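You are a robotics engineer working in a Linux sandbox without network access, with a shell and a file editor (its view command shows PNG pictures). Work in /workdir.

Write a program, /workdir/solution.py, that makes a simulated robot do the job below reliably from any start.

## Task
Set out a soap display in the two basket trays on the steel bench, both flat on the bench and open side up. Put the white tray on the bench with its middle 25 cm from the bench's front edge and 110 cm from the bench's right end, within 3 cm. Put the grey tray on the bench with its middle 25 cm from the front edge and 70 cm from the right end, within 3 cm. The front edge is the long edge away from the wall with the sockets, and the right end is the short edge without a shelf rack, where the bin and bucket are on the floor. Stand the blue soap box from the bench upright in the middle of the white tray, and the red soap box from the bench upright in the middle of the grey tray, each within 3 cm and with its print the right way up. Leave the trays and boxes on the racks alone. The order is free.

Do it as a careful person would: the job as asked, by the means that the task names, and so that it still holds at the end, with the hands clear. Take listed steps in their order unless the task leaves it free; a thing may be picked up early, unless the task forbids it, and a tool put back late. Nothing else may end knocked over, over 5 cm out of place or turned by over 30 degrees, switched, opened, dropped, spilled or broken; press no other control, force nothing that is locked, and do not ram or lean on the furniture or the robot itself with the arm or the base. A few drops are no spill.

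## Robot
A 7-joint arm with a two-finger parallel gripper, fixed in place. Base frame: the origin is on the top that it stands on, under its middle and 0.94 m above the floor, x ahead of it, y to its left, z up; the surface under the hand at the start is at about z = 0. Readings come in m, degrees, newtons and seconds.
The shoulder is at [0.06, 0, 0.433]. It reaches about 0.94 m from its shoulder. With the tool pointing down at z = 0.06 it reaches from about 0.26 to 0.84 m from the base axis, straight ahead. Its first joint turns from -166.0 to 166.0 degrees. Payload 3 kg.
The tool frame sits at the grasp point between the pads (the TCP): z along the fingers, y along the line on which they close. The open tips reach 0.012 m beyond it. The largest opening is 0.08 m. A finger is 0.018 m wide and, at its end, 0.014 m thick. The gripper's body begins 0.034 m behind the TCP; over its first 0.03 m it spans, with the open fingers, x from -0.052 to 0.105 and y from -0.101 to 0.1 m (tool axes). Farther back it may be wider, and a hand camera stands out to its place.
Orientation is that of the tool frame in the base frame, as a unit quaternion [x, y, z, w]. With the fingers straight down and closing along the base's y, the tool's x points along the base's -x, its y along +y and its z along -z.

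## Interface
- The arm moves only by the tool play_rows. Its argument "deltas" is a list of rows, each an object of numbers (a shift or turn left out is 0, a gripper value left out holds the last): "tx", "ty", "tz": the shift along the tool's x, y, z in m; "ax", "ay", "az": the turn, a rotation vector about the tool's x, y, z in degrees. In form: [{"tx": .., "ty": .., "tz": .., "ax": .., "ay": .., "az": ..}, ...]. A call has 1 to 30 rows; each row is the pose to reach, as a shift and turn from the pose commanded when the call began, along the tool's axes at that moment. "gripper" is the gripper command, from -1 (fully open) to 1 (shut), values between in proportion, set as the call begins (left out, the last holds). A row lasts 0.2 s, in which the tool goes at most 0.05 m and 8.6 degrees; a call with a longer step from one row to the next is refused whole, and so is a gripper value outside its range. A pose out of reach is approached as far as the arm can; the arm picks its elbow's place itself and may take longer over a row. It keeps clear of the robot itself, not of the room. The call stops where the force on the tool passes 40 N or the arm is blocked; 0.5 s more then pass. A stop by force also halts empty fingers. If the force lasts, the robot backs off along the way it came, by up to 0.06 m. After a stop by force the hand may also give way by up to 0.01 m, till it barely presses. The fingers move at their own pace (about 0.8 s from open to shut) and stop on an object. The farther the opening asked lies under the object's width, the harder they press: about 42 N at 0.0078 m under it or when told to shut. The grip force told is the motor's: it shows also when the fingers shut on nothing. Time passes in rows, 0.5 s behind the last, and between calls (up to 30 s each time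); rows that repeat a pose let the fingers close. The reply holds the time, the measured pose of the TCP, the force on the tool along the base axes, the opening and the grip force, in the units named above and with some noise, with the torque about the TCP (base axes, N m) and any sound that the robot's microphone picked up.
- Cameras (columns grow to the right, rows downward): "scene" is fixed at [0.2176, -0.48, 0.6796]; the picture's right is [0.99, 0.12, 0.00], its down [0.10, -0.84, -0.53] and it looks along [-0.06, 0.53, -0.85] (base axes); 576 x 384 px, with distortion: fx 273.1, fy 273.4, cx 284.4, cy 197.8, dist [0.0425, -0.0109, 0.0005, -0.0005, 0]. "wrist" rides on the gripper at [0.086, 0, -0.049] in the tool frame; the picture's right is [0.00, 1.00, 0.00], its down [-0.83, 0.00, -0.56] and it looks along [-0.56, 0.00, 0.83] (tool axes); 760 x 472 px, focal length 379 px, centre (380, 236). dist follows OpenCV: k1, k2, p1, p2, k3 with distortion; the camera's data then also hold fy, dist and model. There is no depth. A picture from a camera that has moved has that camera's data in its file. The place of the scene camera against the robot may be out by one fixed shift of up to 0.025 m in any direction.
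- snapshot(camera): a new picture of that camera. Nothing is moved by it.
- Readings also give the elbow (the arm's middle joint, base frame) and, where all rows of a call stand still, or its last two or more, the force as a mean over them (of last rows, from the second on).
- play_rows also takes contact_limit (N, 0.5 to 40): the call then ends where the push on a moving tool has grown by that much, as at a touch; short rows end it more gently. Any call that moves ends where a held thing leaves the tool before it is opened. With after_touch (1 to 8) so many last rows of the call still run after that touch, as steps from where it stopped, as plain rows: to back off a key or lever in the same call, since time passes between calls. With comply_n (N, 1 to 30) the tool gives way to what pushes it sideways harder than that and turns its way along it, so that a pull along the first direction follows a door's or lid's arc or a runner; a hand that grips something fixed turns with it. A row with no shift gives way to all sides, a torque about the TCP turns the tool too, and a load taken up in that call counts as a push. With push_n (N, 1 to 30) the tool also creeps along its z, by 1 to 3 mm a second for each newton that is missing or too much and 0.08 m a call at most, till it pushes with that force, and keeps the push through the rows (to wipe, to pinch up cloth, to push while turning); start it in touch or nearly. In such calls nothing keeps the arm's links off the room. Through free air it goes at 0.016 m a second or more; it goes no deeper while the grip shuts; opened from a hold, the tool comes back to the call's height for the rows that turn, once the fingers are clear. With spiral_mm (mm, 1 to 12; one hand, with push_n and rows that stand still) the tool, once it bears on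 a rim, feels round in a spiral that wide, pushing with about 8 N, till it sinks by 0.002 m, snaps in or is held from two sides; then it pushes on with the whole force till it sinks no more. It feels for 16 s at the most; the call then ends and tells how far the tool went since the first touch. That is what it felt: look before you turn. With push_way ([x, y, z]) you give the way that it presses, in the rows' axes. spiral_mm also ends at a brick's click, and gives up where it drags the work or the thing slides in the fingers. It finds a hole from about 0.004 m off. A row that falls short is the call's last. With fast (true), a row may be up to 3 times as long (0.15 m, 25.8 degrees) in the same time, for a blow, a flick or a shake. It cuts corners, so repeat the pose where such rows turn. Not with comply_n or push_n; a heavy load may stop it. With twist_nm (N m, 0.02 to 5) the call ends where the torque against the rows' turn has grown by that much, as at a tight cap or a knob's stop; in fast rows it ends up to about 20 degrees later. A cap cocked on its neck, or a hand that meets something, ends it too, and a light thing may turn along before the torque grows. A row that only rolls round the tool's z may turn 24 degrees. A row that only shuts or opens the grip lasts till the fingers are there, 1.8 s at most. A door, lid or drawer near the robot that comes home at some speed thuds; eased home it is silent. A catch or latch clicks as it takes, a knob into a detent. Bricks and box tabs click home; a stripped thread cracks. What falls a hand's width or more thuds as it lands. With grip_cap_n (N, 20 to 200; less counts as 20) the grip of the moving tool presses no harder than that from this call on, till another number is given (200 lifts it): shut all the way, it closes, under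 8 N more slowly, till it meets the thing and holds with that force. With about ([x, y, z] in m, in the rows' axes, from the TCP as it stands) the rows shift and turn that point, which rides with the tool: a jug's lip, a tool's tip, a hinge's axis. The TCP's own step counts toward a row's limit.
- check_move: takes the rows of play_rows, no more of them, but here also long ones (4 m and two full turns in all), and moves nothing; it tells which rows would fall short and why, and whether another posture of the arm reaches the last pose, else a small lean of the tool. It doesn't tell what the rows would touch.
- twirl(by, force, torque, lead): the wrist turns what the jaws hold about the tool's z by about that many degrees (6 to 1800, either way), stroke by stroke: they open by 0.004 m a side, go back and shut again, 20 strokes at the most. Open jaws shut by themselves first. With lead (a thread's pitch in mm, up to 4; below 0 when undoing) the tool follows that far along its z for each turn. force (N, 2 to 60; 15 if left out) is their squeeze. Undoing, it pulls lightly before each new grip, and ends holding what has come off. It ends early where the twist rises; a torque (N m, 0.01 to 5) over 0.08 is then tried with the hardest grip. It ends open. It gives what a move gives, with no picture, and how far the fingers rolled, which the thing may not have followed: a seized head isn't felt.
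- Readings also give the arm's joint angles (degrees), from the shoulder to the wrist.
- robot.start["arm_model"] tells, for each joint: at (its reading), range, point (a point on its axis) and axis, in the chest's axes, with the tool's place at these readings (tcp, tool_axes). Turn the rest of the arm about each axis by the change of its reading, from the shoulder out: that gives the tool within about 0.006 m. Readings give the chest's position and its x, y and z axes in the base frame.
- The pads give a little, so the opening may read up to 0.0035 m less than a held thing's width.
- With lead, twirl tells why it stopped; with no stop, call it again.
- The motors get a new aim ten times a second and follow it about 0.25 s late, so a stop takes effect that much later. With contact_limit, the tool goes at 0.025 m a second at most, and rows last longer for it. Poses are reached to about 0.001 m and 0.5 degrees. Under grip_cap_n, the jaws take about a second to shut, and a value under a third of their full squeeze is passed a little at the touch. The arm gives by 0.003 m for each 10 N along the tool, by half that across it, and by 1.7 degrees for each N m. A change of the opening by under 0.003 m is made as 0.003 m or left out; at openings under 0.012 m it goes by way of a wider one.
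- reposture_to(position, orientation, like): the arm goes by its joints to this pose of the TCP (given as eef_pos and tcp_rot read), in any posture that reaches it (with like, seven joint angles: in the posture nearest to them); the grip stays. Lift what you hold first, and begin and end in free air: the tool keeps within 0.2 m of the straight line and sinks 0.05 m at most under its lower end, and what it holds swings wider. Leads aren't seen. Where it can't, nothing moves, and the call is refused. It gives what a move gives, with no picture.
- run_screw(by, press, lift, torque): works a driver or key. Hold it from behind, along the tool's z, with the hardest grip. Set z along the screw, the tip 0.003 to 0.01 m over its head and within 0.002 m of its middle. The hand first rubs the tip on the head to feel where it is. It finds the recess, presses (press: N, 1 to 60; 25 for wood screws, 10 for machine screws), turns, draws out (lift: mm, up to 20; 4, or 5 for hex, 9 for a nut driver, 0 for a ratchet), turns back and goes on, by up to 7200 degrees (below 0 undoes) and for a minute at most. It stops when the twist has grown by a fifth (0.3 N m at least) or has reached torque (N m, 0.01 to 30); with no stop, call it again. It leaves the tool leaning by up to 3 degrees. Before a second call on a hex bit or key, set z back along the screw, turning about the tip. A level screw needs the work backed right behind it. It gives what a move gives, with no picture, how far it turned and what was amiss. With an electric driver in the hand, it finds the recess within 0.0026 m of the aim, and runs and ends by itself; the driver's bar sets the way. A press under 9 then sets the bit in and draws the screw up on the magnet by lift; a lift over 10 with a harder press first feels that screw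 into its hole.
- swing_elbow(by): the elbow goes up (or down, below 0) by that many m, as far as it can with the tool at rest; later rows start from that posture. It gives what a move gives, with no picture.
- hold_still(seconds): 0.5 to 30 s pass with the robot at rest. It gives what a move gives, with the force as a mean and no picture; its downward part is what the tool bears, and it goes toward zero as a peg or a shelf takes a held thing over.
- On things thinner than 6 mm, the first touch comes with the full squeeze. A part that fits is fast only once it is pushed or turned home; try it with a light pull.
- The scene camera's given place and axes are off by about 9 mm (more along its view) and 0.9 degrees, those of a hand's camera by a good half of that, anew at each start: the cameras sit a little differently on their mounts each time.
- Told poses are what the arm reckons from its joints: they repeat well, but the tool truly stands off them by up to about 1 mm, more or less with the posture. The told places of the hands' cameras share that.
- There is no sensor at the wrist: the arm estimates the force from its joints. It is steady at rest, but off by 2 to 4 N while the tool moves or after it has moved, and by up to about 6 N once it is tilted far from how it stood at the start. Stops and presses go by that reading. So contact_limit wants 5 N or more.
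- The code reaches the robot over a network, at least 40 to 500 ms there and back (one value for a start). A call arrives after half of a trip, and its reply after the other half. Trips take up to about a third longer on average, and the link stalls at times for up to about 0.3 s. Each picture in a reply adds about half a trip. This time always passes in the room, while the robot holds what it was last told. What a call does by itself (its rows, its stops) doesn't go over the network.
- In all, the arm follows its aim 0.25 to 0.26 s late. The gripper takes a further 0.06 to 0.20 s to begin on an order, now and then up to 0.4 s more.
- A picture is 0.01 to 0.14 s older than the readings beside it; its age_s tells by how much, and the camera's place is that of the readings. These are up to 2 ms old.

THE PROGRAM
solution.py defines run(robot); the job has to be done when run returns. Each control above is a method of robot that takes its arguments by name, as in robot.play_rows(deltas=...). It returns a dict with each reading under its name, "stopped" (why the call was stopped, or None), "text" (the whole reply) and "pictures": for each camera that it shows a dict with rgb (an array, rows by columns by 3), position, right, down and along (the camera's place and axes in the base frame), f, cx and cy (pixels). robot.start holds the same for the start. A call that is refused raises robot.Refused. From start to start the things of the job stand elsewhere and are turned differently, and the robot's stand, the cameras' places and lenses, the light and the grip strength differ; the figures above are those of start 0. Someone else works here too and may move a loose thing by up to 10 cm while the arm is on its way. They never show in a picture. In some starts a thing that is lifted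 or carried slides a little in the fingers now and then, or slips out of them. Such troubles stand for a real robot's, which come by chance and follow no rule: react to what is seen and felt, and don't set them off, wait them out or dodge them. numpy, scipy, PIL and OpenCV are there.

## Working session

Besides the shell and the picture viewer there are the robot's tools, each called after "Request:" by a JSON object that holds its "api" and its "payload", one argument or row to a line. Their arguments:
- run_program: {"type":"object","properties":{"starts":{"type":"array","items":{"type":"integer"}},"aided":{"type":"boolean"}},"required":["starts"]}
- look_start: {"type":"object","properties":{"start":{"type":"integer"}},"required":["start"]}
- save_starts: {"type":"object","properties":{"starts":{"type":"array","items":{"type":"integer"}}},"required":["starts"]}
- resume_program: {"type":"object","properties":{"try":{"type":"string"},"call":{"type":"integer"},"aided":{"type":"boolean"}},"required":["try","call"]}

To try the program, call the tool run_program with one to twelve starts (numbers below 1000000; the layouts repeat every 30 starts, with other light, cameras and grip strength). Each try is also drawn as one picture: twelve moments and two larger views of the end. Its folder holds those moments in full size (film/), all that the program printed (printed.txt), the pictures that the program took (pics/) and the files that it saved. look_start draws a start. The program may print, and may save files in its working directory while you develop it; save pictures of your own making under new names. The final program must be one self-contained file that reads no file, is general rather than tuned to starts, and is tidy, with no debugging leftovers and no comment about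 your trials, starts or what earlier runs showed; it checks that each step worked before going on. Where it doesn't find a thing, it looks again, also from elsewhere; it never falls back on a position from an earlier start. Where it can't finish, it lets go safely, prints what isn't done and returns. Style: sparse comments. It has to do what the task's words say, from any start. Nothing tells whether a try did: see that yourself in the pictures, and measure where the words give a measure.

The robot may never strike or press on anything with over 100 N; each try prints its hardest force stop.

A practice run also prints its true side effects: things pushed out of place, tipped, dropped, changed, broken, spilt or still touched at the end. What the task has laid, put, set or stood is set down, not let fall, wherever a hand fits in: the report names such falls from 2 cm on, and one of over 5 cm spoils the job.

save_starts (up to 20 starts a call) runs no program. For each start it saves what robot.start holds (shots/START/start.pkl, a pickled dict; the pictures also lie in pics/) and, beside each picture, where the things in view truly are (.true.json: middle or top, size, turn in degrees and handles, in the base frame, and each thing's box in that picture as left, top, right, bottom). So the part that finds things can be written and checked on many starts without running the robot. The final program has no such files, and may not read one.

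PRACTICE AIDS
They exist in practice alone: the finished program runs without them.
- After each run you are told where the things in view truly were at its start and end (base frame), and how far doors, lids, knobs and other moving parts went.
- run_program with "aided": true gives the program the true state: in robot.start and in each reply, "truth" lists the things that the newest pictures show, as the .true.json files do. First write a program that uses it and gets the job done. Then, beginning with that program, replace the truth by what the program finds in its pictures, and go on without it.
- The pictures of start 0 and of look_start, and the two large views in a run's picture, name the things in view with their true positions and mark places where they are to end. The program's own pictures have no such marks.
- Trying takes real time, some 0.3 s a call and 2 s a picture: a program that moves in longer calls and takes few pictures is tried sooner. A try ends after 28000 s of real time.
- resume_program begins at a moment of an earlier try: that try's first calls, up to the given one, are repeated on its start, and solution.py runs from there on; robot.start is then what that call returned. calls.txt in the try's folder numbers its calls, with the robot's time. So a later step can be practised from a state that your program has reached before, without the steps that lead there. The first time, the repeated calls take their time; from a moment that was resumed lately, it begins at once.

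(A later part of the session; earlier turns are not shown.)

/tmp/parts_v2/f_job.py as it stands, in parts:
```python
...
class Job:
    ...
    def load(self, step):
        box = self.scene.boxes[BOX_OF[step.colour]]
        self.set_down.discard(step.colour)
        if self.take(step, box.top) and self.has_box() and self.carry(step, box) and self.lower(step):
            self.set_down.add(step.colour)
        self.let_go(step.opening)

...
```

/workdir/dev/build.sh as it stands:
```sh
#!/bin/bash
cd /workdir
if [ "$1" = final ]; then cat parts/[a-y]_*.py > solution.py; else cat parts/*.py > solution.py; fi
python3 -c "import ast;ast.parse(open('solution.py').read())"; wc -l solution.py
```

Request:
{"api": "run_program", "payload": {
  "starts": [740,771,802,833,864,895,926,957,988,1019]
}}

```text
start 740: the program ran to its end; ended at 198 s after 104 calls; force stops 0; side effects: none; picture: runs/021_start740/film.png
truly, at the start (base frame, m): basket tray middle [0.363, 0.204, 0.038], turned 10.0 degrees; basket tray middle [0.81, 0.182, 0.038], turned -10.0 degrees; soap box middle [0.421, -0.027, 0.038], turned 0.0 degrees; tray top [0.363, 0.204, 0.003], turned 10.0 degrees; soap box middle [0.669, -0.049, 0.038], turned 0.0 degrees; grey tray top [0.81, 0.182, 0.003], turned -10.0 degrees; price checker switch middle [0.572, 0.545, 0.06], turned to 8.0 degrees (shut 8.0, open -8.0); price checker middle [0.435, 0.595, 0.095], turned 0.0 degrees
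truly, at the end (base frame, m): basket tray middle [0.336, 0.125, 0.038], turned -1.0 degrees; stocking bench top top [0.577, 0.323, 0.0], turned 0.0 degrees; basket tray middle [0.73, 0.124, 0.038], turned -1.0 degrees; soap box middle [0.338, 0.125, 0.041], turned -1.0 degrees; tray top [0.336, 0.125, 0.003], turned -1.0 degrees; soap box middle [0.729, 0.127, 0.041], turned -2.0 degrees; grey tray top [0.73, 0.124, 0.003], turned -1.0 degrees
truly, parts that move: price checker switch turns from 8 (shut) to -8 (open) degrees: 8 at the start, 8 to 8 on the way, 8 at the end; top drawer unit drawer slides from 0 (shut) to 465 (open) mm: 0 at the start, 0 to 0 on the way, 0 at the end; print key slides from 0 (shut) to 3 (open) mm: -0 at the start, -0 to -0 on the way, -0 at the end; printer switch turns from 8 (shut) to -8 (open) degrees: 8 at the start, 8 to 8 on the way, 8 at the end
Done: both trays are in place, each with its box upright in the middle.

start 771: the program ran to its end; ended at 217 s after 105 calls; force stops 0; side effects: none; picture: runs/021_start771/film.png
truly, at the start (base frame, m): basket tray middle [0.353, 0.223, 0.038], turned 10.0 degrees; stocking bench top top [0.627, 0.273, 0.0], turned 0.0 degrees; basket tray middle [0.861, 0.113, 0.038], turned -10.0 degrees; soap box middle [0.496, -0.115, 0.038], turned 0.0 degrees; tray top [0.353, 0.223, 0.003], turned 10.0 degrees; soap box middle [0.707, -0.116, 0.038], turned 0.0 degrees; grey tray top [0.861, 0.113, 0.003], turned -10.0 degrees; price checker middle [0.485, 0.545, 0.095], turned 0.0 degrees; price checker switch middle [0.622, 0.495, 0.06], turned to 8.0 degrees (shut 8.0, open -8.0)
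truly, at the end (base frame, m): basket tray middle [0.368, 0.073, 0.038], turned 0.0 degrees; stocking bench top top [0.627, 0.273, 0.0], turned 0.0 degrees; basket tray middle [0.778, 0.072, 0.038], turned -2.0 degrees; soap box middle [0.37, 0.072, 0.041], turned 0.0 degrees; tray top [0.368, 0.073, 0.003], turned 0.0 degrees; soap box middle [0.777, 0.074, 0.041], turned -2.0 degrees; grey tray top [0.778, 0.072, 0.003], turned -2.0 degrees
truly, parts that move: price checker switch turns from 8 (shut) to -8 (open) degrees: 8 at the start, 8 to 8 on the way, 8 at the end; top drawer unit drawer slides from 0 (shut) to 465 (open) mm: 0 at the start, 0 to 0 on the way, 0 at the end; second drawer unit drawer slides from 0 (shut) to 465 (open) mm: 0 at the start, 0 to 0 on the way, 0 at the end; printer switch turns from 8 (shut) to -8 (open) degrees: 8 at the start, 8 to 8 on the way, 8 at the end
Done: both trays are in place, each with its box upright in the middle.

start 802: the program ran to its end; ended at 251 s after 121 calls; force stops 0; side effects: none; picture: runs/021_start802/film.png
truly, at the start (base frame, m): basket tray middle [0.367, 0.231, 0.038], turned 10.0 degrees; stocking bench top top [0.677, 0.323, 0.0], turned 0.0 degrees; basket tray middle [0.848, 0.247, 0.038], turned -10.0 degrees; soap box middle [0.41, -0.012, 0.038], turned 0.0 degrees; tray top [0.367, 0.231, 0.003], turned 10.0 degrees; soap box middle [0.731, -0.098, 0.038], turned 0.0 degrees; grey tray top [0.848, 0.247, 0.003], turned -10.0 degrees
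truly, at the end (base frame, m): basket tray middle [0.416, 0.123, 0.038], turned 1.0 degrees; stocking bench top top [0.677, 0.323, 0.0], turned 0.0 degrees; basket tray middle [0.819, 0.125, 0.038], turned 0.0 degrees; soap box middle [0.415, 0.122, 0.041], turned 1.0 degrees; tray top [0.416, 0.123, 0.003], turned 1.0 degrees; soap box middle [0.817, 0.126, 0.041], turned 0.0 degrees; grey tray top [0.819, 0.125, 0.003], turned 0.0 degrees
truly, parts that move: top drawer unit drawer slides from 0 (shut) to 465 (open) mm: 0 at the start, 0 to 0 on the way, 0 at the end; second drawer unit drawer slides from 0 (shut) to 465 (open) mm: 0 at the start, 0 to 0 on the way, 0 at the end; printer lid turns from 0 (shut) to 100 (open) degrees: -0 at the start, -0 to -0 on the way, -0 at the end
Done: both trays are in place, each with its box upright in the middle.

start 833: the program ran to its end; ended at 266 s after 141 calls; force stops 0; side effects: none; picture: runs/021_start833/film.png
truly, at the start (base frame, m): basket tray middle [0.379, 0.261, 0.038], turned 10.0 degrees; stocking bench top top [0.677, 0.323, 0.0], turned 0.0 degrees; basket tray middle [0.855, 0.272, 0.038], turned -10.0 degrees; soap box middle [0.456, -0.032, 0.038], turned 0.0 degrees; tray top [0.379, 0.261, 0.003], turned 10.0 degrees; soap box middle [0.726, -0.065, 0.038], turned 0.0 degrees; grey tray top [0.855, 0.272, 0.003], turned -10.0 degrees
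truly, at the end (base frame, m): basket tray middle [0.42, 0.122, 0.038], turned 1.0 degrees; stocking bench top top [0.677, 0.323, 0.0], turned 0.0 degrees; basket tray middle [0.824, 0.122, 0.038], turned 1.0 degrees; soap box middle [0.421, 0.12, 0.041], turned 1.0 degrees; tray top [0.42, 0.122, 0.003], turned 1.0 degrees; soap box middle [0.823, 0.124, 0.041], turned 1.0 degrees; grey tray top [0.824, 0.122, 0.003], turned 1.0 degrees
truly, parts that move: top drawer unit drawer slides from 0 (shut) to 465 (open) mm: 0 at the start, 0 to 0 on the way, 0 at the end; second drawer unit drawer slides from 0 (shut) to 465 (open) mm: 0 at the start, 0 to 0 on the way, 0 at the end; price checker switch turns from 8 (shut) to -8 (open) degrees: 8 at the start, 8 to 8 on the way, 8 at the end; print key slides from 0 (shut) to 3 (open) mm: -0 at the start, -0 to -0 on the way, -0 at the end
Done: both trays are in place, each with its box upright in the middle.

start 864: the program ran to its end; ended at 207 s after 115 calls; force stops 0; side effects: none; picture: runs/021_start864/film.png
truly, at the start (base frame, m): basket tray middle [0.404, -0.748, 0.038], turned 145.0 degrees; stocking bench top top [0.212, -0.669, 0.0], turned 135.0 degrees; basket tray middle [0.086, -0.469, 0.038], turned 125.0 degrees; soap box middle [0.557, -0.574, 0.038], turned 135.0 degrees; tray top [0.404, -0.748, 0.003], turned 145.0 degrees; soap box middle [0.351, -0.308, 0.038], turned 135.0 degrees; grey tray top [0.086, -0.469, 0.003], turned 125.0 degrees; label printer middle [-0.15, -0.702, 0.038], turned 135.0 degrees
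truly, at the end (base frame, m): basket tray middle [0.527, -0.705, 0.038], turned 134.0 degrees; stocking bench top top [0.212, -0.669, 0.0], turned 135.0 degrees; basket tray middle [0.246, -0.421, 0.038], turned 134.0 degrees; soap box middle [0.526, -0.705, 0.041], turned 132.0 degrees; tray top [0.527, -0.705, 0.003], turned 134.0 degrees; soap box middle [0.248, -0.421, 0.041], turned 134.0 degrees; grey tray top [0.246, -0.421, 0.003], turned 134.0 degrees
truly, parts that move: printer lid turns from 0 (shut) to 100 (open) degrees: -0 at the start, -0 to -0 on the way, -0 at the end; top drawer unit drawer slides from 0 (shut) to 465 (open) mm: 0 at the start, 0 to 0 on the way, 0 at the end; price checker switch turns from 8 (shut) to -8 (open) degrees: 8 at the start, 8 to 8 on the way, 8 at the end; print key slides from 0 (shut) to 3 (open) mm: -0 at the start, -0 to -0 on the way, -0 at the end; printer switch turns from 8 (shut) to -8 (open) degrees: 8 at the start, 8 to 8 on the way, 8 at the end
Done: both trays are in place, each with its box upright in the middle.

start 895: the program ran to its end; ended at 238 s after 121 calls; force stops 0; side effects: none; picture: runs/021_start895/film.png
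truly, at the start (base frame, m): basket tray middle [0.338, 0.159, 0.038], turned 10.0 degrees; stocking bench top top [0.677, 0.323, 0.0], turned 0.0 degrees; basket tray middle [0.858, 0.265, 0.038], turned -10.0 degrees; soap box middle [0.444, -0.062, 0.038], turned 0.0 degrees; tray top [0.338, 0.159, 0.003], turned 10.0 degrees; soap box middle [0.776, -0.101, 0.038], turned 0.0 degrees; grey tray top [0.858, 0.265, 0.003], turned -10.0 degrees
truly, at the end (base frame, m): basket tray middle [0.42, 0.121, 0.038], turned 1.0 degrees; stocking bench top top [0.677, 0.323, 0.0], turned 0.0 degrees; basket tray middle [0.825, 0.122, 0.038], turned 1.0 degrees; soap box middle [0.421, 0.12, 0.041], turned 1.0 degrees; soap box middle [0.824, 0.12, 0.041], turned 0.0 degrees
truly, parts that move: kitchen scale tare button slides from 0 (shut) to 2 (open) mm: -0 at the start, -0 to -0 on the way, -0 at the end; price checker switch turns from 8 (shut) to -8 (open) degrees: 8 at the start, 8 to 8 on the way, 8 at the end
Done: both trays are in place, each with its box upright in the middle.

start 926: the program ran to its end; ended at 284 s after 137 calls; force stops 0; side effects: none; picture: runs/021_start926/film.png
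truly, at the start (base frame, m): basket tray middle [0.353, 0.161, 0.038], turned 10.0 degrees; stocking bench top top [0.677, 0.223, 0.0], turned 0.0 degrees; basket tray middle [0.892, 0.134, 0.038], turned -10.0 degrees; soap box middle [0.476, -0.072, 0.038], turned 0.0 degrees; tray top [0.353, 0.161, 0.003], turned 10.0 degrees; soap box middle [0.769, -0.161, 0.038], turned 0.0 degrees; grey tray top [0.892, 0.134, 0.003], turned -10.0 degrees; price checker middle [0.535, 0.495, 0.095], turned 0.0 degrees; price checker switch middle [0.672, 0.445, 0.06], turned to 8.0 degrees (shut 8.0, open -8.0)
truly, at the end (base frame, m): basket tray middle [0.42, 0.023, 0.038], turned 1.0 degrees; stocking bench top top [0.677, 0.223, 0.0], turned 0.0 degrees; basket tray middle [0.825, 0.024, 0.038], turned 0.0 degrees; soap box middle [0.423, 0.021, 0.041], turned 1.0 degrees; soap box middle [0.825, 0.027, 0.041], turned 0.0 degrees; grey tray top [0.825, 0.024, 0.003], turned 0.0 degrees
truly, parts that move: price checker switch turns from 8 (shut) to -8 (open) degrees: 8 at the start, 8 to 8 on the way, 8 at the end; top drawer unit drawer slides from 0 (shut) to 465 (open) mm: 0 at the start, 0 to 0 on the way, 0 at the end; second drawer unit drawer slides from 0 (shut) to 465 (open) mm: 0 at the start, 0 to 0 on the way, 0 at the end; print key slides from 0 (shut) to 3 (open) mm: -0 at the start, -0 to -0 on the way, -0 at the end; printer switch turns from 8 (shut) to -8 (open) degrees: 8 at the start, 8 to 8 on the way, 8 at the end; printer lid turns from 0 (shut) to 100 (open) degrees: -0 at the start, -0 to -0 on the way, -0 at the end
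Done: both trays are in place, each with its box upright in the middle.

start 957: the program ran to its end; ended at 236 s after 121 calls; force stops 0; side effects: none; picture: runs/021_start957/film.png
truly, at the start (base frame, m): basket tray middle [0.345, 0.263, 0.038], turned 10.0 degrees; stocking bench top top [0.677, 0.323, 0.0], turned 0.0 degrees; basket tray middle [0.878, 0.206, 0.038], turned -10.0 degrees; soap box middle [0.546, -0.049, 0.038], turned 0.0 degrees; tray top [0.345, 0.263, 0.003], turned 10.0 degrees; soap box middle [0.761, -0.059, 0.038], turned 0.0 degrees; grey tray top [0.878, 0.206, 0.003], turned -10.0 degrees
truly, at the end (base frame, m): basket tray middle [0.421, 0.121, 0.038], turned 1.0 degrees; stocking bench top top [0.677, 0.323, 0.0], turned 0.0 degrees; basket tray middle [0.826, 0.121, 0.038], turned 0.0 degrees; soap box middle [0.422, 0.118, 0.041], turned 0.0 degrees; tray top [0.421, 0.121, 0.003], turned 1.0 degrees; soap box middle [0.824, 0.121, 0.041], turned -1.0 degrees; grey tray top [0.826, 0.121, 0.003], turned 0.0 degrees
truly, parts that move: top drawer unit drawer slides from 0 (shut) to 465 (open) mm: 0 at the start, 0 to 0 on the way, 0 at the end; second drawer unit drawer slides from 0 (shut) to 465 (open) mm: 0 at the start, 0 to 0 on the way, 0 at the end
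Done: both trays are in place, each with its box upright in the middle.

start 988: the program ran to its end; ended at 279 s after 132 calls; force stops 0; side effects: none; picture: runs/021_start988/film.png
truly, at the start (base frame, m): basket tray middle [0.394, 0.147, 0.038], turned 10.0 degrees; basket tray middle [0.858, 0.137, 0.038], turned -10.0 degrees; soap box middle [0.491, -0.136, 0.038], turned 0.0 degrees; tray top [0.394, 0.147, 0.003], turned 10.0 degrees; soap box middle [0.723, -0.11, 0.038], turned 0.0 degrees; grey tray top [0.858, 0.137, 0.003], turned -10.0 degrees
truly, at the end (base frame, m): basket tray middle [0.371, 0.074, 0.038], turned 0.0 degrees; stocking bench top top [0.627, 0.273, 0.0], turned 0.0 degrees; basket tray middle [0.777, 0.074, 0.038], turned -1.0 degrees; soap box middle [0.373, 0.074, 0.041], turned 0.0 degrees; tray top [0.371, 0.074, 0.003], turned 0.0 degrees; soap box middle [0.776, 0.078, 0.041], turned 0.0 degrees; grey tray top [0.777, 0.074, 0.003], turned -1.0 degrees
truly, parts that move: top drawer unit drawer slides from 0 (shut) to 465 (open) mm: 0 at the start, 0 to 0 on the way, 0 at the end; second drawer unit drawer slides from 0 (shut) to 465 (open) mm: 0 at the start, 0 to 0 on the way, 0 at the end
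Done: both trays are in place, each with its box upright in the middle.

start 1019: the program ran to its end; ended at 216 s after 104 calls; force stops 0; side effects: none; picture: runs/021_start1019/film.png
truly, at the start (base frame, m): basket tray middle [0.373, 0.247, 0.038], turned 10.0 degrees; stocking bench top top [0.627, 0.273, 0.0], turned 0.0 degrees; basket tray middle [0.831, 0.168, 0.038], turned -10.0 degrees; soap box middle [0.439, -0.119, 0.038], turned 0.0 degrees; tray top [0.373, 0.247, 0.003], turned 10.0 degrees; soap box middle [0.666, -0.117, 0.038], turned 0.0 degrees; grey tray top [0.831, 0.168, 0.003], turned -10.0 degrees; price checker middle [0.485, 0.545, 0.095], turned 0.0 degrees; price checker switch middle [0.622, 0.495, 0.06], turned to 8.0 degrees (shut 8.0, open -8.0)
truly, at the end (base frame, m): basket tray middle [0.372, 0.073, 0.038], turned 0.0 degrees; stocking bench top top [0.627, 0.273, 0.0], turned 0.0 degrees; basket tray middle [0.779, 0.074, 0.038], turned -1.0 degrees; soap box middle [0.373, 0.072, 0.041], turned 0.0 degrees; tray top [0.372, 0.073, 0.003], turned 0.0 degrees; soap box middle [0.778, 0.077, 0.041], turned -1.0 degrees; grey tray top [0.779, 0.074, 0.003], turned -1.0 degrees
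truly, parts that move: price checker switch turns from 8 (shut) to -8 (open) degrees: 8 at the start, 8 to 8 on the way, 8 at the end; top drawer unit drawer slides from 0 (shut) to 465 (open) mm: 0 at the start, 0 to 0 on the way, 0 at the end; second drawer unit drawer slides from 0 (shut) to 465 (open) mm: 0 at the start, 0 to 0 on the way, 0 at the end
Done: both trays are in place, each with its box upright in the middle.
```

```bash
cd /workdir; cat > /tmp/m.py <<'E'
import numpy as np
D="""120 .677 .223 0 .418 .023 .821 .025 .418 .022 .82 .024
151 .669 .212 -135 .707 .527 .421 .245 .706 .525 .424 .244
182 .627 .273 0 .375 .07 .782 .074 .377 .068 .779 .08
213 .627 .273 0 .369 .074 .775 .074 .369 .074 .773 .077
244 .627 .273 0 .373 .073 .781 .073 .375 .07 .781 .073
275 .627 .273 0 .373 .073 .78 .072 .376 .071 .78 .074
306 .634 .248 -135 .67 .562 .383 .28 .668 .562 .385 .279
337 .623 -.323 180 .869 -.126 .472 -.122 .867 -.125 .472 -.124
368 .677 .323 0 .419 .124 .822 .124 .419 .123 .822 .126
399 .677 .223 0 .425 .024 .826 .025 .425 .023 .825 .028
430 .707 -.25 -45 .385 -.213 .67 -.497 .385 -.217 .668 -.495
461 .677 .323 0 .421 .123 .823 .124 .421 .124 .823 .126
492 .669 .212 -135 .705 .524 .419 .243 .707 .521 .423 .242
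523 .677 .323 0 .416 .124 .818 .124 .416 .123 .816 .124
554 .677 .223 0 .424 .021 .827 .021 .425 .019 .826 .022
585 .677 .223 0 .416 .023 .82 .024 .416 .023 .819 .024
616 .627 .273 0 .371 .072 .778 .073 .372 .071 .776 .072
647 .634 .247 -135 .672 .565 .388 .284 .669 .564 .387 .283
678 .707 -.25 -45 .384 -.207 .668 -.491 .386 -.207 .668 -.491
709 .627 .173 0 .37 -.026 .775 -.026 .37 -.028 .773 -.024
740 .577 .323 0 .336 .125 .73 .124 .338 .125 .729 .127
771 .627 .273 0 .368 .073 .778 .072 .37 .072 .777 .074
802 .677 .323 0 .416 .123 .819 .125 .415 .122 .817 .126
833 .677 .323 0 .42 .122 .824 .122 .421 .12 .823 .124
864 .212 -.669 135 .527 -.705 .246 -.421 .526 -.705 .248 -.421
895 .677 .323 0 .42 .121 .825 .122 .421 .12 .824 .12
926 .677 .223 0 .42 .023 .825 .024 .423 .021 .825 .027
957 .677 .323 0 .421 .121 .826 .121 .422 .118 .824 .121
988 .627 .273 0 .371 .074 .777 .074 .373 .074 .776 .078
1019 .627 .273 0 .372 .073 .779 .074 .373 .072 .778 .077"""
E=[]
for l in D.splitlines():
    v=np.array(l.split(),float); a=np.radians(v[3]); R=np.array([[np.cos(a),-np.sin(a)],[np.sin(a),np.cos(a)]])
    T=v[4:8].reshape(2,2); B=v[8:].reshape(2,2)
    e=np.r_[np.linalg.norm((T-v[1:3])@R-[[-.25,-.2],[.15,-.2]],axis=1),np.linalg.norm(B-T,axis=1)]*1000
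    E.append(e)
E=np.array(E); print('max mm (white, grey, blue, red)',E.max(0).round(1),'mean',E.mean(0).round(1))
E
python3 /tmp/m.py
python3 - <<'E'
import glob,cv2,numpy as np,re
ds=sorted(glob.glob('/workdir/runs/019_*')+glob.glob('/workdir/runs/02[01]_*'),key=lambda d:int(d.split('start')[-1]))
T=[]
for d in ds:
    f=sorted(glob.glob(d+'/film/*.png'))[-1]; im=cv2.imread(f)
    im=cv2.resize(im,(384,256),interpolation=cv2.INTER_AREA); cv2.putText(im,d.split('start')[-1],(4,248),0,0.7,(0,255,255),2); T.append(im)
cv2.imwrite('/workdir/view/ends.png',np.vstack([np.hstack(T[i:i+5]) for i in range(0,30,5)]))
print(len(ds))
E
for d in runs/019_* runs/02[01]_*; do cmp -s $d/solution.py solution.py || echo differs $d; done; python3 -c "
import json,glob
for t in json.load(open(glob.glob('/workdir/shots/0/pics/*scene.true.json')[0])): 
    print(t) if 'bench' in str(t)[:60] else None
" 2>&1 | head -5
```

```text
max mm (white, grey, blue, red) [11.   9.1  4.   6.7] mean [6.3 3.5 2.  2.4]
30
```

View /workdir/view/ends.png

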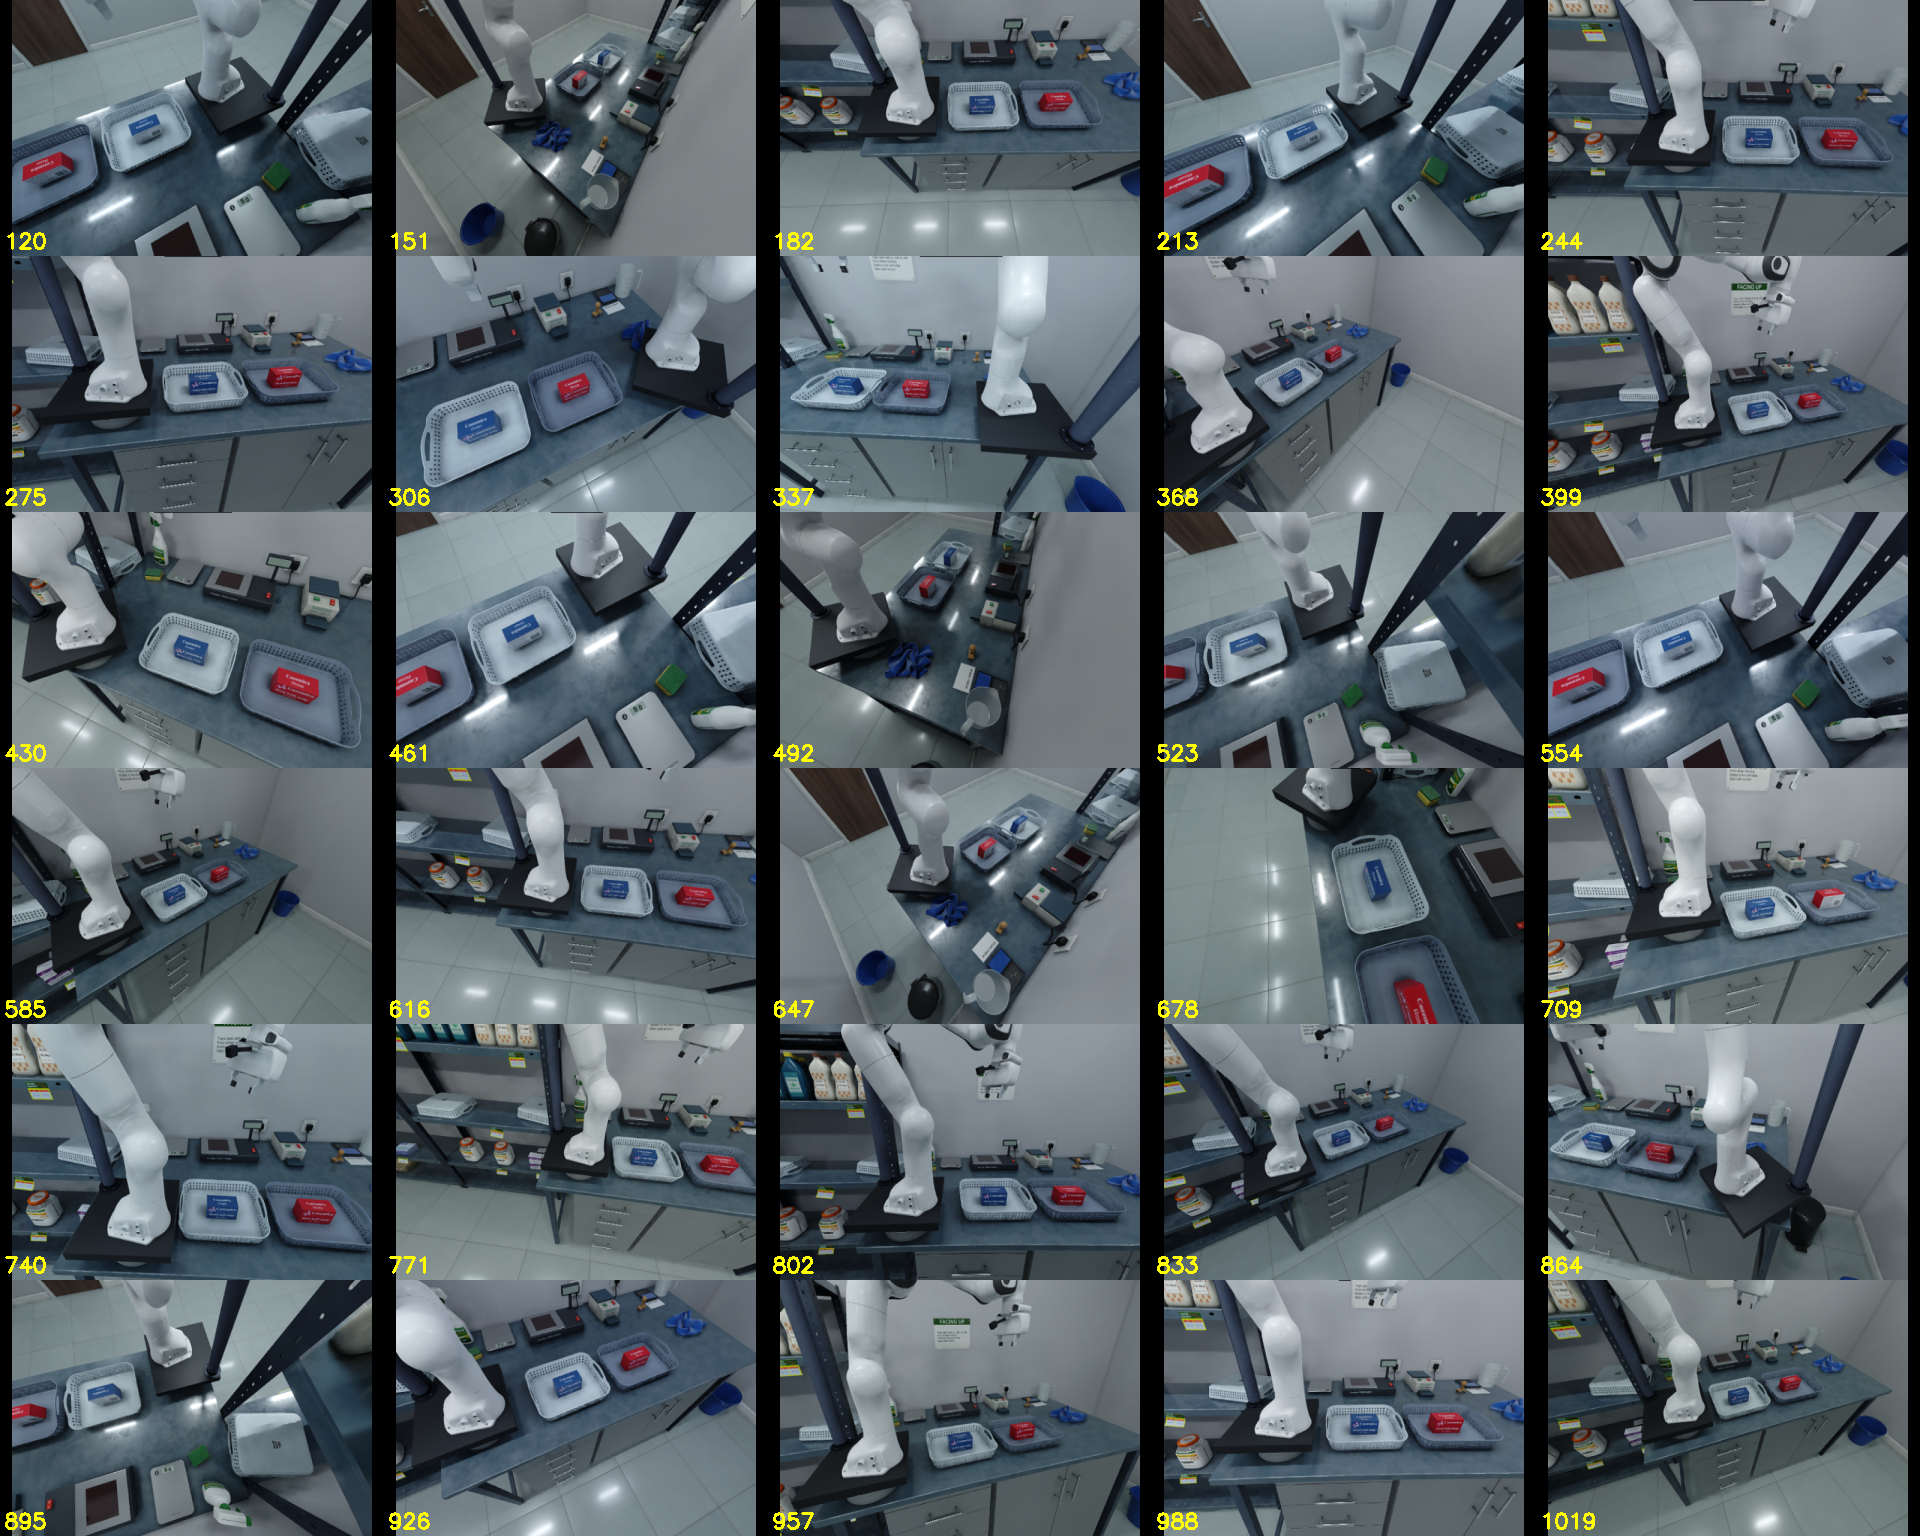

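```bash
cd /workdir; cat > /tmp/steps.py <<'E'
import glob,cv2,numpy as np,json
ds=sorted(glob.glob('/workdir/runs/019_*')+glob.glob('/workdir/runs/02[01]_*'),key=lambda d:int(d.split('start')[-1]))
for d in ds:
    C=[l.split()[3][:4] for l in open(d+'/calls.txt')]
    P=sorted(glob.glob(d+'/pics/*_wrist.png'))[1:]
    S=[i for i,c in enumerate(C) if c=='snap']; assert len(S)==len(P)
    out=[]
    for i,p in zip(S,P):
        z=json.load(open(p[:-3]+'json'))['position'][2]
        if z>0.25: continue
        n=0
        while i+1+n<len(C) and C[i+1+n]=='play': n+=1
        im=cv2.imread(p).astype(float)[120:330,300:460]; b,g,r=im[...,0],im[...,1],im[...,2]
        k='R' if np.mean(r>1.6*g+10)>0.2 else 'B' if np.mean((b>1.7*r+10)&(b>1.3*g))>0.2 else 't'
        out.append(f'{k}{n}')
    print(d.split('start')[-1],' '.join(out))
E
python3 /tmp/steps.py
```

```text
120 B8 B7 R8 t7 t7
151 R1 R8 t7 B8 t7 t7
182 B8 R1 R8 t7 t7
213 B1 B9 B7 B7 R8 t7 t7
244 B8 t7 R8 t7 t7
275 B8 t7 R6 t7 R8 t7 t7
306 R8 t7 B8 t7 t7
337 R8 t7 B8 t7 t7
368 B8 t7 R1 R8 t7 t7
399 B8 t7 R1 R9 t7 t7
430 B8 t7 R8 t7 t7
461 B8 t7 R8 t7 t7
492 R8 t7 B1 B8 t7 t7
523 B8 t7 R1 R8 t7 t7
554 B1 B9 t7 R8 t7 t7
585 B8 t7 R8 t7 t7
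616 B8 t7 R8 t7 t7
647 R8 t7 B8 t7 t7
678 t1 B8 t7 R8 t7 t7
709 B8 t7 R6 R7 t7 t7 R7 R7 R8 t7 t2 t7
740 B8 R8 t7 t7
771 B8 R9 t7 t7
802 B8 t7 R8 t7 t7
833 B8 t7 t1 R8 t7 t7
864 R8 B8 t7 t7
895 B8 t7 R8 t7 t7
926 B8 t7 R6 R8 t7 t7
957 B8 t7 R8 t7 t7
988 B8 t7 R1 R8 t7 t7
1019 B8 R8 t7 t7
```

```bash
cd /workdir; cp solution.py /tmp/final_solution.py; dev/build.sh
```

```text
1414 solution.py
```

Request:
{"api": "run_program", "payload": {
  "starts": [120,213,275,709,926],
  "aided": true
}}

```text
start 120: the program ran to its end; ended at 243 s after 121 calls; force stops 0; side effects: none; picture: runs/022_start120/film.png
truly, at the start (base frame, m): basket tray middle [0.37, 0.176, 0.038], turned 10.0 degrees; stocking bench top top [0.677, 0.223, 0.0], turned 0.0 degrees; basket tray middle [0.897, 0.073, 0.038], turned -10.0 degrees; soap box middle [0.516, -0.06, 0.038], turned 0.0 degrees; tray top [0.37, 0.176, 0.003], turned 10.0 degrees; soap box middle [0.707, -0.154, 0.038], turned 0.0 degrees; grey tray top [0.897, 0.073, 0.003], turned -10.0 degrees
truly, at the end (base frame, m): basket tray middle [0.42, 0.024, 0.038], turned 1.0 degrees; stocking bench top top [0.677, 0.223, 0.0], turned 0.0 degrees; basket tray middle [0.822, 0.024, 0.038], turned 0.0 degrees; soap box middle [0.421, 0.023, 0.041], turned 1.0 degrees; soap box middle [0.82, 0.026, 0.041], turned 0.0 degrees; grey tray top [0.822, 0.024, 0.003], turned 0.0 degrees
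truly, parts that move: kitchen scale tare button slides from 0 (shut) to 2 (open) mm: -0 at the start, -0 to -0 on the way, -0 at the end
Done: both trays are in place, each with its box upright in the middle.

start 213: the program ran to its end; ended at 304 s after 133 calls; force stops 0; side effects: none; picture: runs/022_start213/film.png
truly, at the start (base frame, m): basket tray middle [0.353, 0.231, 0.038], turned 10.0 degrees; stocking bench top top [0.627, 0.273, 0.0], turned 0.0 degrees; basket tray middle [0.85, 0.22, 0.038], turned -10.0 degrees; soap box middle [0.428, -0.105, 0.038], turned 0.0 degrees; tray top [0.353, 0.231, 0.003], turned 10.0 degrees; soap box middle [0.681, -0.117, 0.038], turned 0.0 degrees; grey tray top [0.85, 0.22, 0.003], turned -10.0 degrees
truly, at the end (base frame, m): basket tray middle [0.369, 0.074, 0.038], turned 1.0 degrees; stocking bench top top [0.627, 0.273, 0.0], turned 0.0 degrees; basket tray middle [0.773, 0.074, 0.038], turned 0.0 degrees; soap box middle [0.369, 0.073, 0.041], turned 1.0 degrees; tray top [0.369, 0.074, 0.003], turned 1.0 degrees; soap box middle [0.772, 0.078, 0.041], turned 0.0 degrees; grey tray top [0.773, 0.074, 0.003], turned 0.0 degrees
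truly, parts that move: kitchen scale tare button slides from 0 (shut) to 2 (open) mm: -0 at the start, -0 to -0 on the way, -0 at the end; print key slides from 0 (shut) to 3 (open) mm: -0 at the start, -0 to -0 on the way, -0 at the end; printer switch turns from 8 (shut) to -8 (open) degrees: 8 at the start, 8 to 8 on the way, 8 at the end; price checker switch turns from 8 (shut) to -8 (open) degrees: 8 at the start, 8 to 8 on the way, 8 at the end
Done: both trays are in place, each with its box upright in the middle.

start 275: the program ran to its end; ended at 277 s after 121 calls; force stops 0; side effects: none; picture: runs/022_start275/film.png
truly, at the start (base frame, m): basket tray middle [0.373, 0.166, 0.038], turned 10.0 degrees; stocking bench top top [0.627, 0.273, 0.0], turned 0.0 degrees; basket tray middle [0.86, 0.144, 0.038], turned -10.0 degrees; soap box middle [0.42, -0.12, 0.038], turned 0.0 degrees; tray top [0.373, 0.166, 0.003], turned 10.0 degrees; soap box middle [0.669, -0.117, 0.038], turned 0.0 degrees; grey tray top [0.86, 0.144, 0.003], turned -10.0 degrees
truly, at the end (base frame, m): basket tray middle [0.374, 0.073, 0.038], turned 0.0 degrees; stocking bench top top [0.627, 0.273, 0.0], turned 0.0 degrees; basket tray middle [0.78, 0.073, 0.038], turned 0.0 degrees; soap box middle [0.376, 0.071, 0.041], turned 0.0 degrees; tray top [0.374, 0.073, 0.003], turned 0.0 degrees; soap box middle [0.78, 0.073, 0.041], turned -1.0 degrees; grey tray top [0.78, 0.073, 0.003], turned 0.0 degrees
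truly, parts that move: top drawer unit drawer slides from 0 (shut) to 465 (open) mm: 0 at the start, 0 to 0 on the way, 0 at the end; price checker switch turns from 8 (shut) to -8 (open) degrees: 8 at the start, 8 to 8 on the way, 8 at the end; second drawer unit drawer slides from 0 (shut) to 465 (open) mm: 0 at the start, 0 to 0 on the way, 0 at the end; printer switch turns from 8 (shut) to -8 (open) degrees: 8 at the start, 8 to 8 on the way, 8 at the end
Done: both trays are in place, each with its box upright in the middle.

start 709: the program ran to its end; ended at 250 s after 121 calls; force stops 0; side effects: none; picture: runs/022_start709/film.png
truly, at the start (base frame, m): basket tray middle [0.365, 0.074, 0.038], turned 10.0 degrees; stocking bench top top [0.627, 0.173, 0.0], turned 0.0 degrees; basket tray middle [0.857, 0.124, 0.038], turned -10.0 degrees; soap box middle [0.491, -0.156, 0.038], turned 0.0 degrees; tray top [0.365, 0.074, 0.003], turned 10.0 degrees; soap box middle [0.661, -0.209, 0.038], turned 0.0 degrees; grey tray top [0.857, 0.124, 0.003], turned -10.0 degrees; price checker switch middle [0.622, 0.395, 0.06], turned to 8.0 degrees (shut 8.0, open -8.0)
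truly, at the end (base frame, m): basket tray middle [0.37, -0.026, 0.038], turned 1.0 degrees; stocking bench top top [0.627, 0.173, 0.0], turned 0.0 degrees; basket tray middle [0.775, -0.026, 0.038], turned 0.0 degrees; soap box middle [0.371, -0.028, 0.041], turned 1.0 degrees; tray top [0.37, -0.027, 0.003], turned 1.0 degrees; soap box middle [0.773, -0.024, 0.041], turned -1.0 degrees; grey tray top [0.775, -0.026, 0.003], turned 0.0 degrees
truly, parts that move: price checker switch turns from 8 (shut) to -8 (open) degrees: 8 at the start, 8 to 8 on the way, 8 at the end; top drawer unit drawer slides from 0 (shut) to 465 (open) mm: 0 at the start, 0 to 0 on the way, 0 at the end; second drawer unit drawer slides from 0 (shut) to 465 (open) mm: 0 at the start, 0 to 0 on the way, 0 at the end; print key slides from 0 (shut) to 3 (open) mm: -0 at the start, -0 to -0 on the way, -0 at the end; printer switch turns from 8 (shut) to -8 (open) degrees: 8 at the start, 8 to 8 on the way, 8 at the end; printer lid turns from 0 (shut) to 100 (open) degrees: -0 at the start, -0 to -0 on the way, -0 at the end
Done: both trays are in place, each with its box upright in the middle.

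start 926: the program ran to its end; ended at 287 s after 137 calls; force stops 0; side effects: none; picture: runs/022_start926/film.png
truly, at the start (base frame, m): basket tray middle [0.353, 0.161, 0.038], turned 10.0 degrees; stocking bench top top [0.677, 0.223, 0.0], turned 0.0 degrees; basket tray middle [0.892, 0.134, 0.038], turned -10.0 degrees; soap box middle [0.476, -0.072, 0.038], turned 0.0 degrees; tray top [0.353, 0.161, 0.003], turned 10.0 degrees; soap box middle [0.769, -0.161, 0.038], turned 0.0 degrees; grey tray top [0.892, 0.134, 0.003], turned -10.0 degrees; price checker middle [0.535, 0.495, 0.095], turned 0.0 degrees; price checker switch middle [0.672, 0.445, 0.06], turned to 8.0 degrees (shut 8.0, open -8.0)
truly, at the end (base frame, m): basket tray middle [0.419, 0.024, 0.038], turned 1.0 degrees; stocking bench top top [0.677, 0.223, 0.0], turned 0.0 degrees; basket tray middle [0.825, 0.024, 0.038], turned 0.0 degrees; soap box middle [0.422, 0.023, 0.041], turned 1.0 degrees; soap box middle [0.823, 0.026, 0.041], turned 0.0 degrees
truly, parts that move: price checker switch turns from 8 (shut) to -8 (open) degrees: 8 at the start, 8 to 8 on the way, 8 at the end; top drawer unit drawer slides from 0 (shut) to 465 (open) mm: 0 at the start, 0 to 0 on the way, 0 at the end; second drawer unit drawer slides from 0 (shut) to 465 (open) mm: 0 at the start, 0 to 0 on the way, 0 at the end; print key slides from 0 (shut) to 3 (open) mm: -0 at the start, -0 to -0 on the way, -0 at the end; printer switch turns from 8 (shut) to -8 (open) degrees: 8 at the start, 8 to 8 on the way, 8 at the end; printer lid turns from 0 (shut) to 100 (open) degrees: -0 at the start, -0 to -0 on the way, -0 at the end
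Done: both trays are in place, each with its box upright in the middle.
```

```bash
cd /workdir; dev/build.sh final; cmp solution.py /tmp/final_solution.py && echo restored; python3 dev/sc.py runs/022_start*; for s in 120 213 275 709 926; do echo == $s; grep -E "^STEP|left the|thud|False|None" runs/022_start$s/out.txt | cut -c1-230; done
```

```text
1317 solution.py
restored
022_start120 steps 5 ci- 0 take- 0 slip 0 low- 0 ref 0 xov 0 top 0 F5 q0.79 s0.90 goalerr [-6, -1, -6, -1]
022_start213 steps 6 ci- 1 take- 0 slip 0 low- 0 ref 0 xov 0 top 0 F4 q0.79 s0.86 goalerr [-6, -1, -6, -1]
022_start275 steps 5 ci- 0 take- 0 slip 0 low- 0 ref 0 xov 0 top 0 F5 q0.63 s0.99 goalerr [-1, -2, -1, -2]
022_start709 steps 5 ci- 0 take- 0 slip 0 low- 0 ref 0 xov 0 top 0 F5 q0.63 s0.70 goalerr [-6, -1, -6, 0]
022_start926 steps 6 ci- 0 take- 0 slip 1 low- 0 ref 0 xov 0 top 0 F5 q0.72 s0.91 goalerr [-3, -1, -3, -1]
== 120
look_round None cpu 3.7
look_round None cpu 3.8
survey None cpu 14.6
STEP blue cost 0.0 grip [ 0.515 -0.06   0.05 ] tilt 0 d0.026 o0.08 to [0.37  0.175 0.04 ] 9.9 up q0.86 h0.10
look_round None cpu 3.1
STEP grey cost 1.4 grip [ 0.821 -0.057  0.054] tilt 0 d0.009 o0.04 to [0.805 0.073 0.   ] -180.0 up q0.89
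look_round None cpu 3.1
STEP red cost 0.0 grip [ 0.706 -0.154  0.05 ] tilt 0 d0.026 o0.08 to [0.807 0.074 0.04 ] -1.0 up q0.86 h0.10
look_round None cpu 3.2
STEP white cost 2.7 grip [0.394 0.037 0.054] tilt 0 d0.009 o0.04 to [0.421 0.022 0.   ] 0.0 up q0.96
look_round None cpu 3.0
STEP grey cost 1.2 grip [ 0.804 -0.065  0.054] tilt 0 d0.009 o0.04 to [0.821 0.022 0.   ] 0.0 up q0.80
look_round None cpu 3.0
work None cpu 31.8
== 213
look_round None cpu 3.8
look_round None cpu 3.6
survey None cpu 13.6
STEP blue cost 0.0 grip [ 0.428 -0.104  0.05 ] tilt 0 d0.026 o0.08 to [0.354 0.231 0.04 ] 10.0 up q0.89 h0.10
look_round None cpu 3.1
STEP grey cost 1.2 grip [0.823 0.08  0.054] tilt 0 d0.009 o0.04 to [0.788 0.219 0.   ] -180.0 up q1.00
look_round None cpu 3.2
STEP red cost 0.0 grip [ 0.68  -0.116  0.05 ] tilt 0 d0.026 o0.08 to [0.79  0.223 0.04 ] -0.8 up q0.90 h0.10
close_in False cpu 0.0
look_round None cpu 3.2
STEP red cost 0.0 grip [ 0.745 -0.141  0.05 ] tilt 0 d0.026 o0.08 to [0.79  0.223 0.04 ] -0.8 up q0.90 h0.10
look_round None cpu 3.1
STEP white cost 2.9 grip [0.378 0.092 0.054] tilt 0 d0.009 o0.04 to [0.371 0.072 0.   ] 0.0 up q0.95
look_round None cpu 2.9
STEP grey cost 1.5 grip [0.788 0.082 0.054] tilt 0 d0.009 o0.04 to [0.771 0.072 0.   ] 0.0 up q0.82
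look_round None cpu 2.7
work None cpu 33.2
== 275
look_round None cpu 3.6
look_round None cpu 3.5
survey None cpu 14.4
STEP blue cost 0.0 grip [ 0.42 -0.12  0.05] tilt 0 d0.026 o0.08 to [0.374 0.165 0.04 ] 10.1 up q0.85 h0.10
look_round None cpu 3.3
STEP grey cost 1.2 grip [0.834 0.007 0.054] tilt 0 d0.009 o0.04 to [0.798 0.146 0.   ] -180.0 up q0.94
look_round None cpu 3.1
STEP red cost 0.0 grip [ 0.668 -0.117  0.05 ] tilt 0 d0.026 o0.08 to [0.799 0.149 0.04 ] -0.7 up q0.89 h0.10
look_round None cpu 3.2
STEP white cost 2.5 grip [0.399 0.028 0.054] tilt 0 d0.009 o0.04 to [0.376 0.071 0.   ] 0.0 up q0.71
look_round None cpu 3.2
STEP grey cost 1.2 grip [0.798 0.008 0.054] tilt 0 d0.009 o0.04 to [0.776 0.071 0.   ] 0.0 up q0.93
look_round None cpu 2.9
work None cpu 31.2
== 709
look_round None cpu 4.3
look_round None cpu 4.2
survey None cpu 15.0
STEP blue cost 0.0 grip [ 0.49  -0.156  0.05 ] tilt 0 d0.026 o0.08 to [0.364 0.073 0.04 ] 10.1 up q0.88 h0.10
look_round None cpu 3.5
STEP grey cost 1.2 grip [ 0.829 -0.016  0.054] tilt 0 d0.009 o0.04 to [0.794 0.123 0.   ] -179.9 up q1.00
look_round None cpu 3.6
STEP red cost 0.0 grip [ 0.66  -0.208  0.05 ] tilt 0 d0.026 o0.08 to [0.797 0.127 0.04 ] -1.0 up q0.88 h0.10
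look_round None cpu 3.1
STEP white cost 2.8 grip [ 0.389 -0.065  0.054] tilt 0 d0.009 o0.04 to [ 0.371 -0.028  0.   ] 0.1 up q0.92
look_round None cpu 3.0
STEP grey cost 1.5 grip [ 0.795 -0.014  0.054] tilt 0 d0.009 o0.04 to [ 0.771 -0.027  0.   ] 0.1 up q0.75
look_round None cpu 3.0
work None cpu 32.2
== 926
look_round None cpu 3.2
look_round None cpu 3.0
survey None cpu 13.4
STEP blue cost 0.0 grip [ 0.477 -0.071  0.05 ] tilt 0 d0.026 o0.08 to [0.356 0.16  0.04 ] 10.0 up q0.82 h0.10
look_round None cpu 3.2
STEP grey cost 1.4 grip [0.817 0.008 0.054] tilt 0 d0.009 o0.04 to [0.801 0.138 0.   ] -179.9 up q0.88
look_round None cpu 3.2
STEP red cost 0.0 grip [ 0.769 -0.16   0.05 ] tilt 0 d0.026 o0.08 to [0.804 0.142 0.04 ] -1.2 up q0.86 h0.10
  #76 152.7 19  [0.7816, -0.049, 0.1458] [-0.9, -0.2, 0.4] 0.0 j3 0  stopped in row 11: the held thing left the tool; the commanded pose is [('soap', (0.778, -0.073, 0.038), 0.0, 0)]
carry False cpu 0.0
look_round None cpu 3.2
STEP red cost 0.0 grip [ 0.777 -0.073  0.05 ] tilt 0 d0.026 o0.08 to [0.804 0.142 0.04 ] -1.2 up q0.86 h0.10
look_round None cpu 3.1
STEP white cost 2.8 grip [0.38  0.022 0.054] tilt 0 d0.009 o0.04 to [0.424 0.022 0.   ] 0.1 up q0.89
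look_round None cpu 2.9
STEP grey cost 1.4 grip [0.801 0.001 0.054] tilt 0 d0.009 o0.04 to [0.824 0.022 0.   ] 0.1 up q0.84
look_round None cpu 2.9
work None cpu 34.1
```

```bash
cd /workdir; python3 - <<'E'
import glob,cv2,numpy as np,json
rows=[]
for d in ['runs/019_start120','runs/019_start213','runs/019_start275','runs/020_start709','runs/021_start926']:
    P=sorted(glob.glob(d+'/pics/*_wrist.png'))[1:]
    Z=[json.load(open(p[:-3]+'json'))['position'][2] for p in P]
    idx=[i for i,z in enumerate(Z) if z<0.25]
    sel={'120':idx[0:2],'213':idx[1:4],'275':idx[2:5],'709':idx[2:5],'926':idx[2:4]}[d[-3:]]
    T=[]
    for i in sel:
        for j in (i,i+1):
            im=cv2.resize(cv2.imread(P[j]),(304,189),interpolation=cv2.INTER_AREA); cv2.putText(im,d[-3:]+' '+P[j].split('/')[-1][:3],(4,14),0,0.5,(0,255,255),2); T.append(im)
    T+=[np.zeros_like(T[0])]*(6-len(T)); rows.append(np.hstack(T))
cv2.imwrite('view/slips.png',np.vstack(rows))
E
```

```text
(no output)
```

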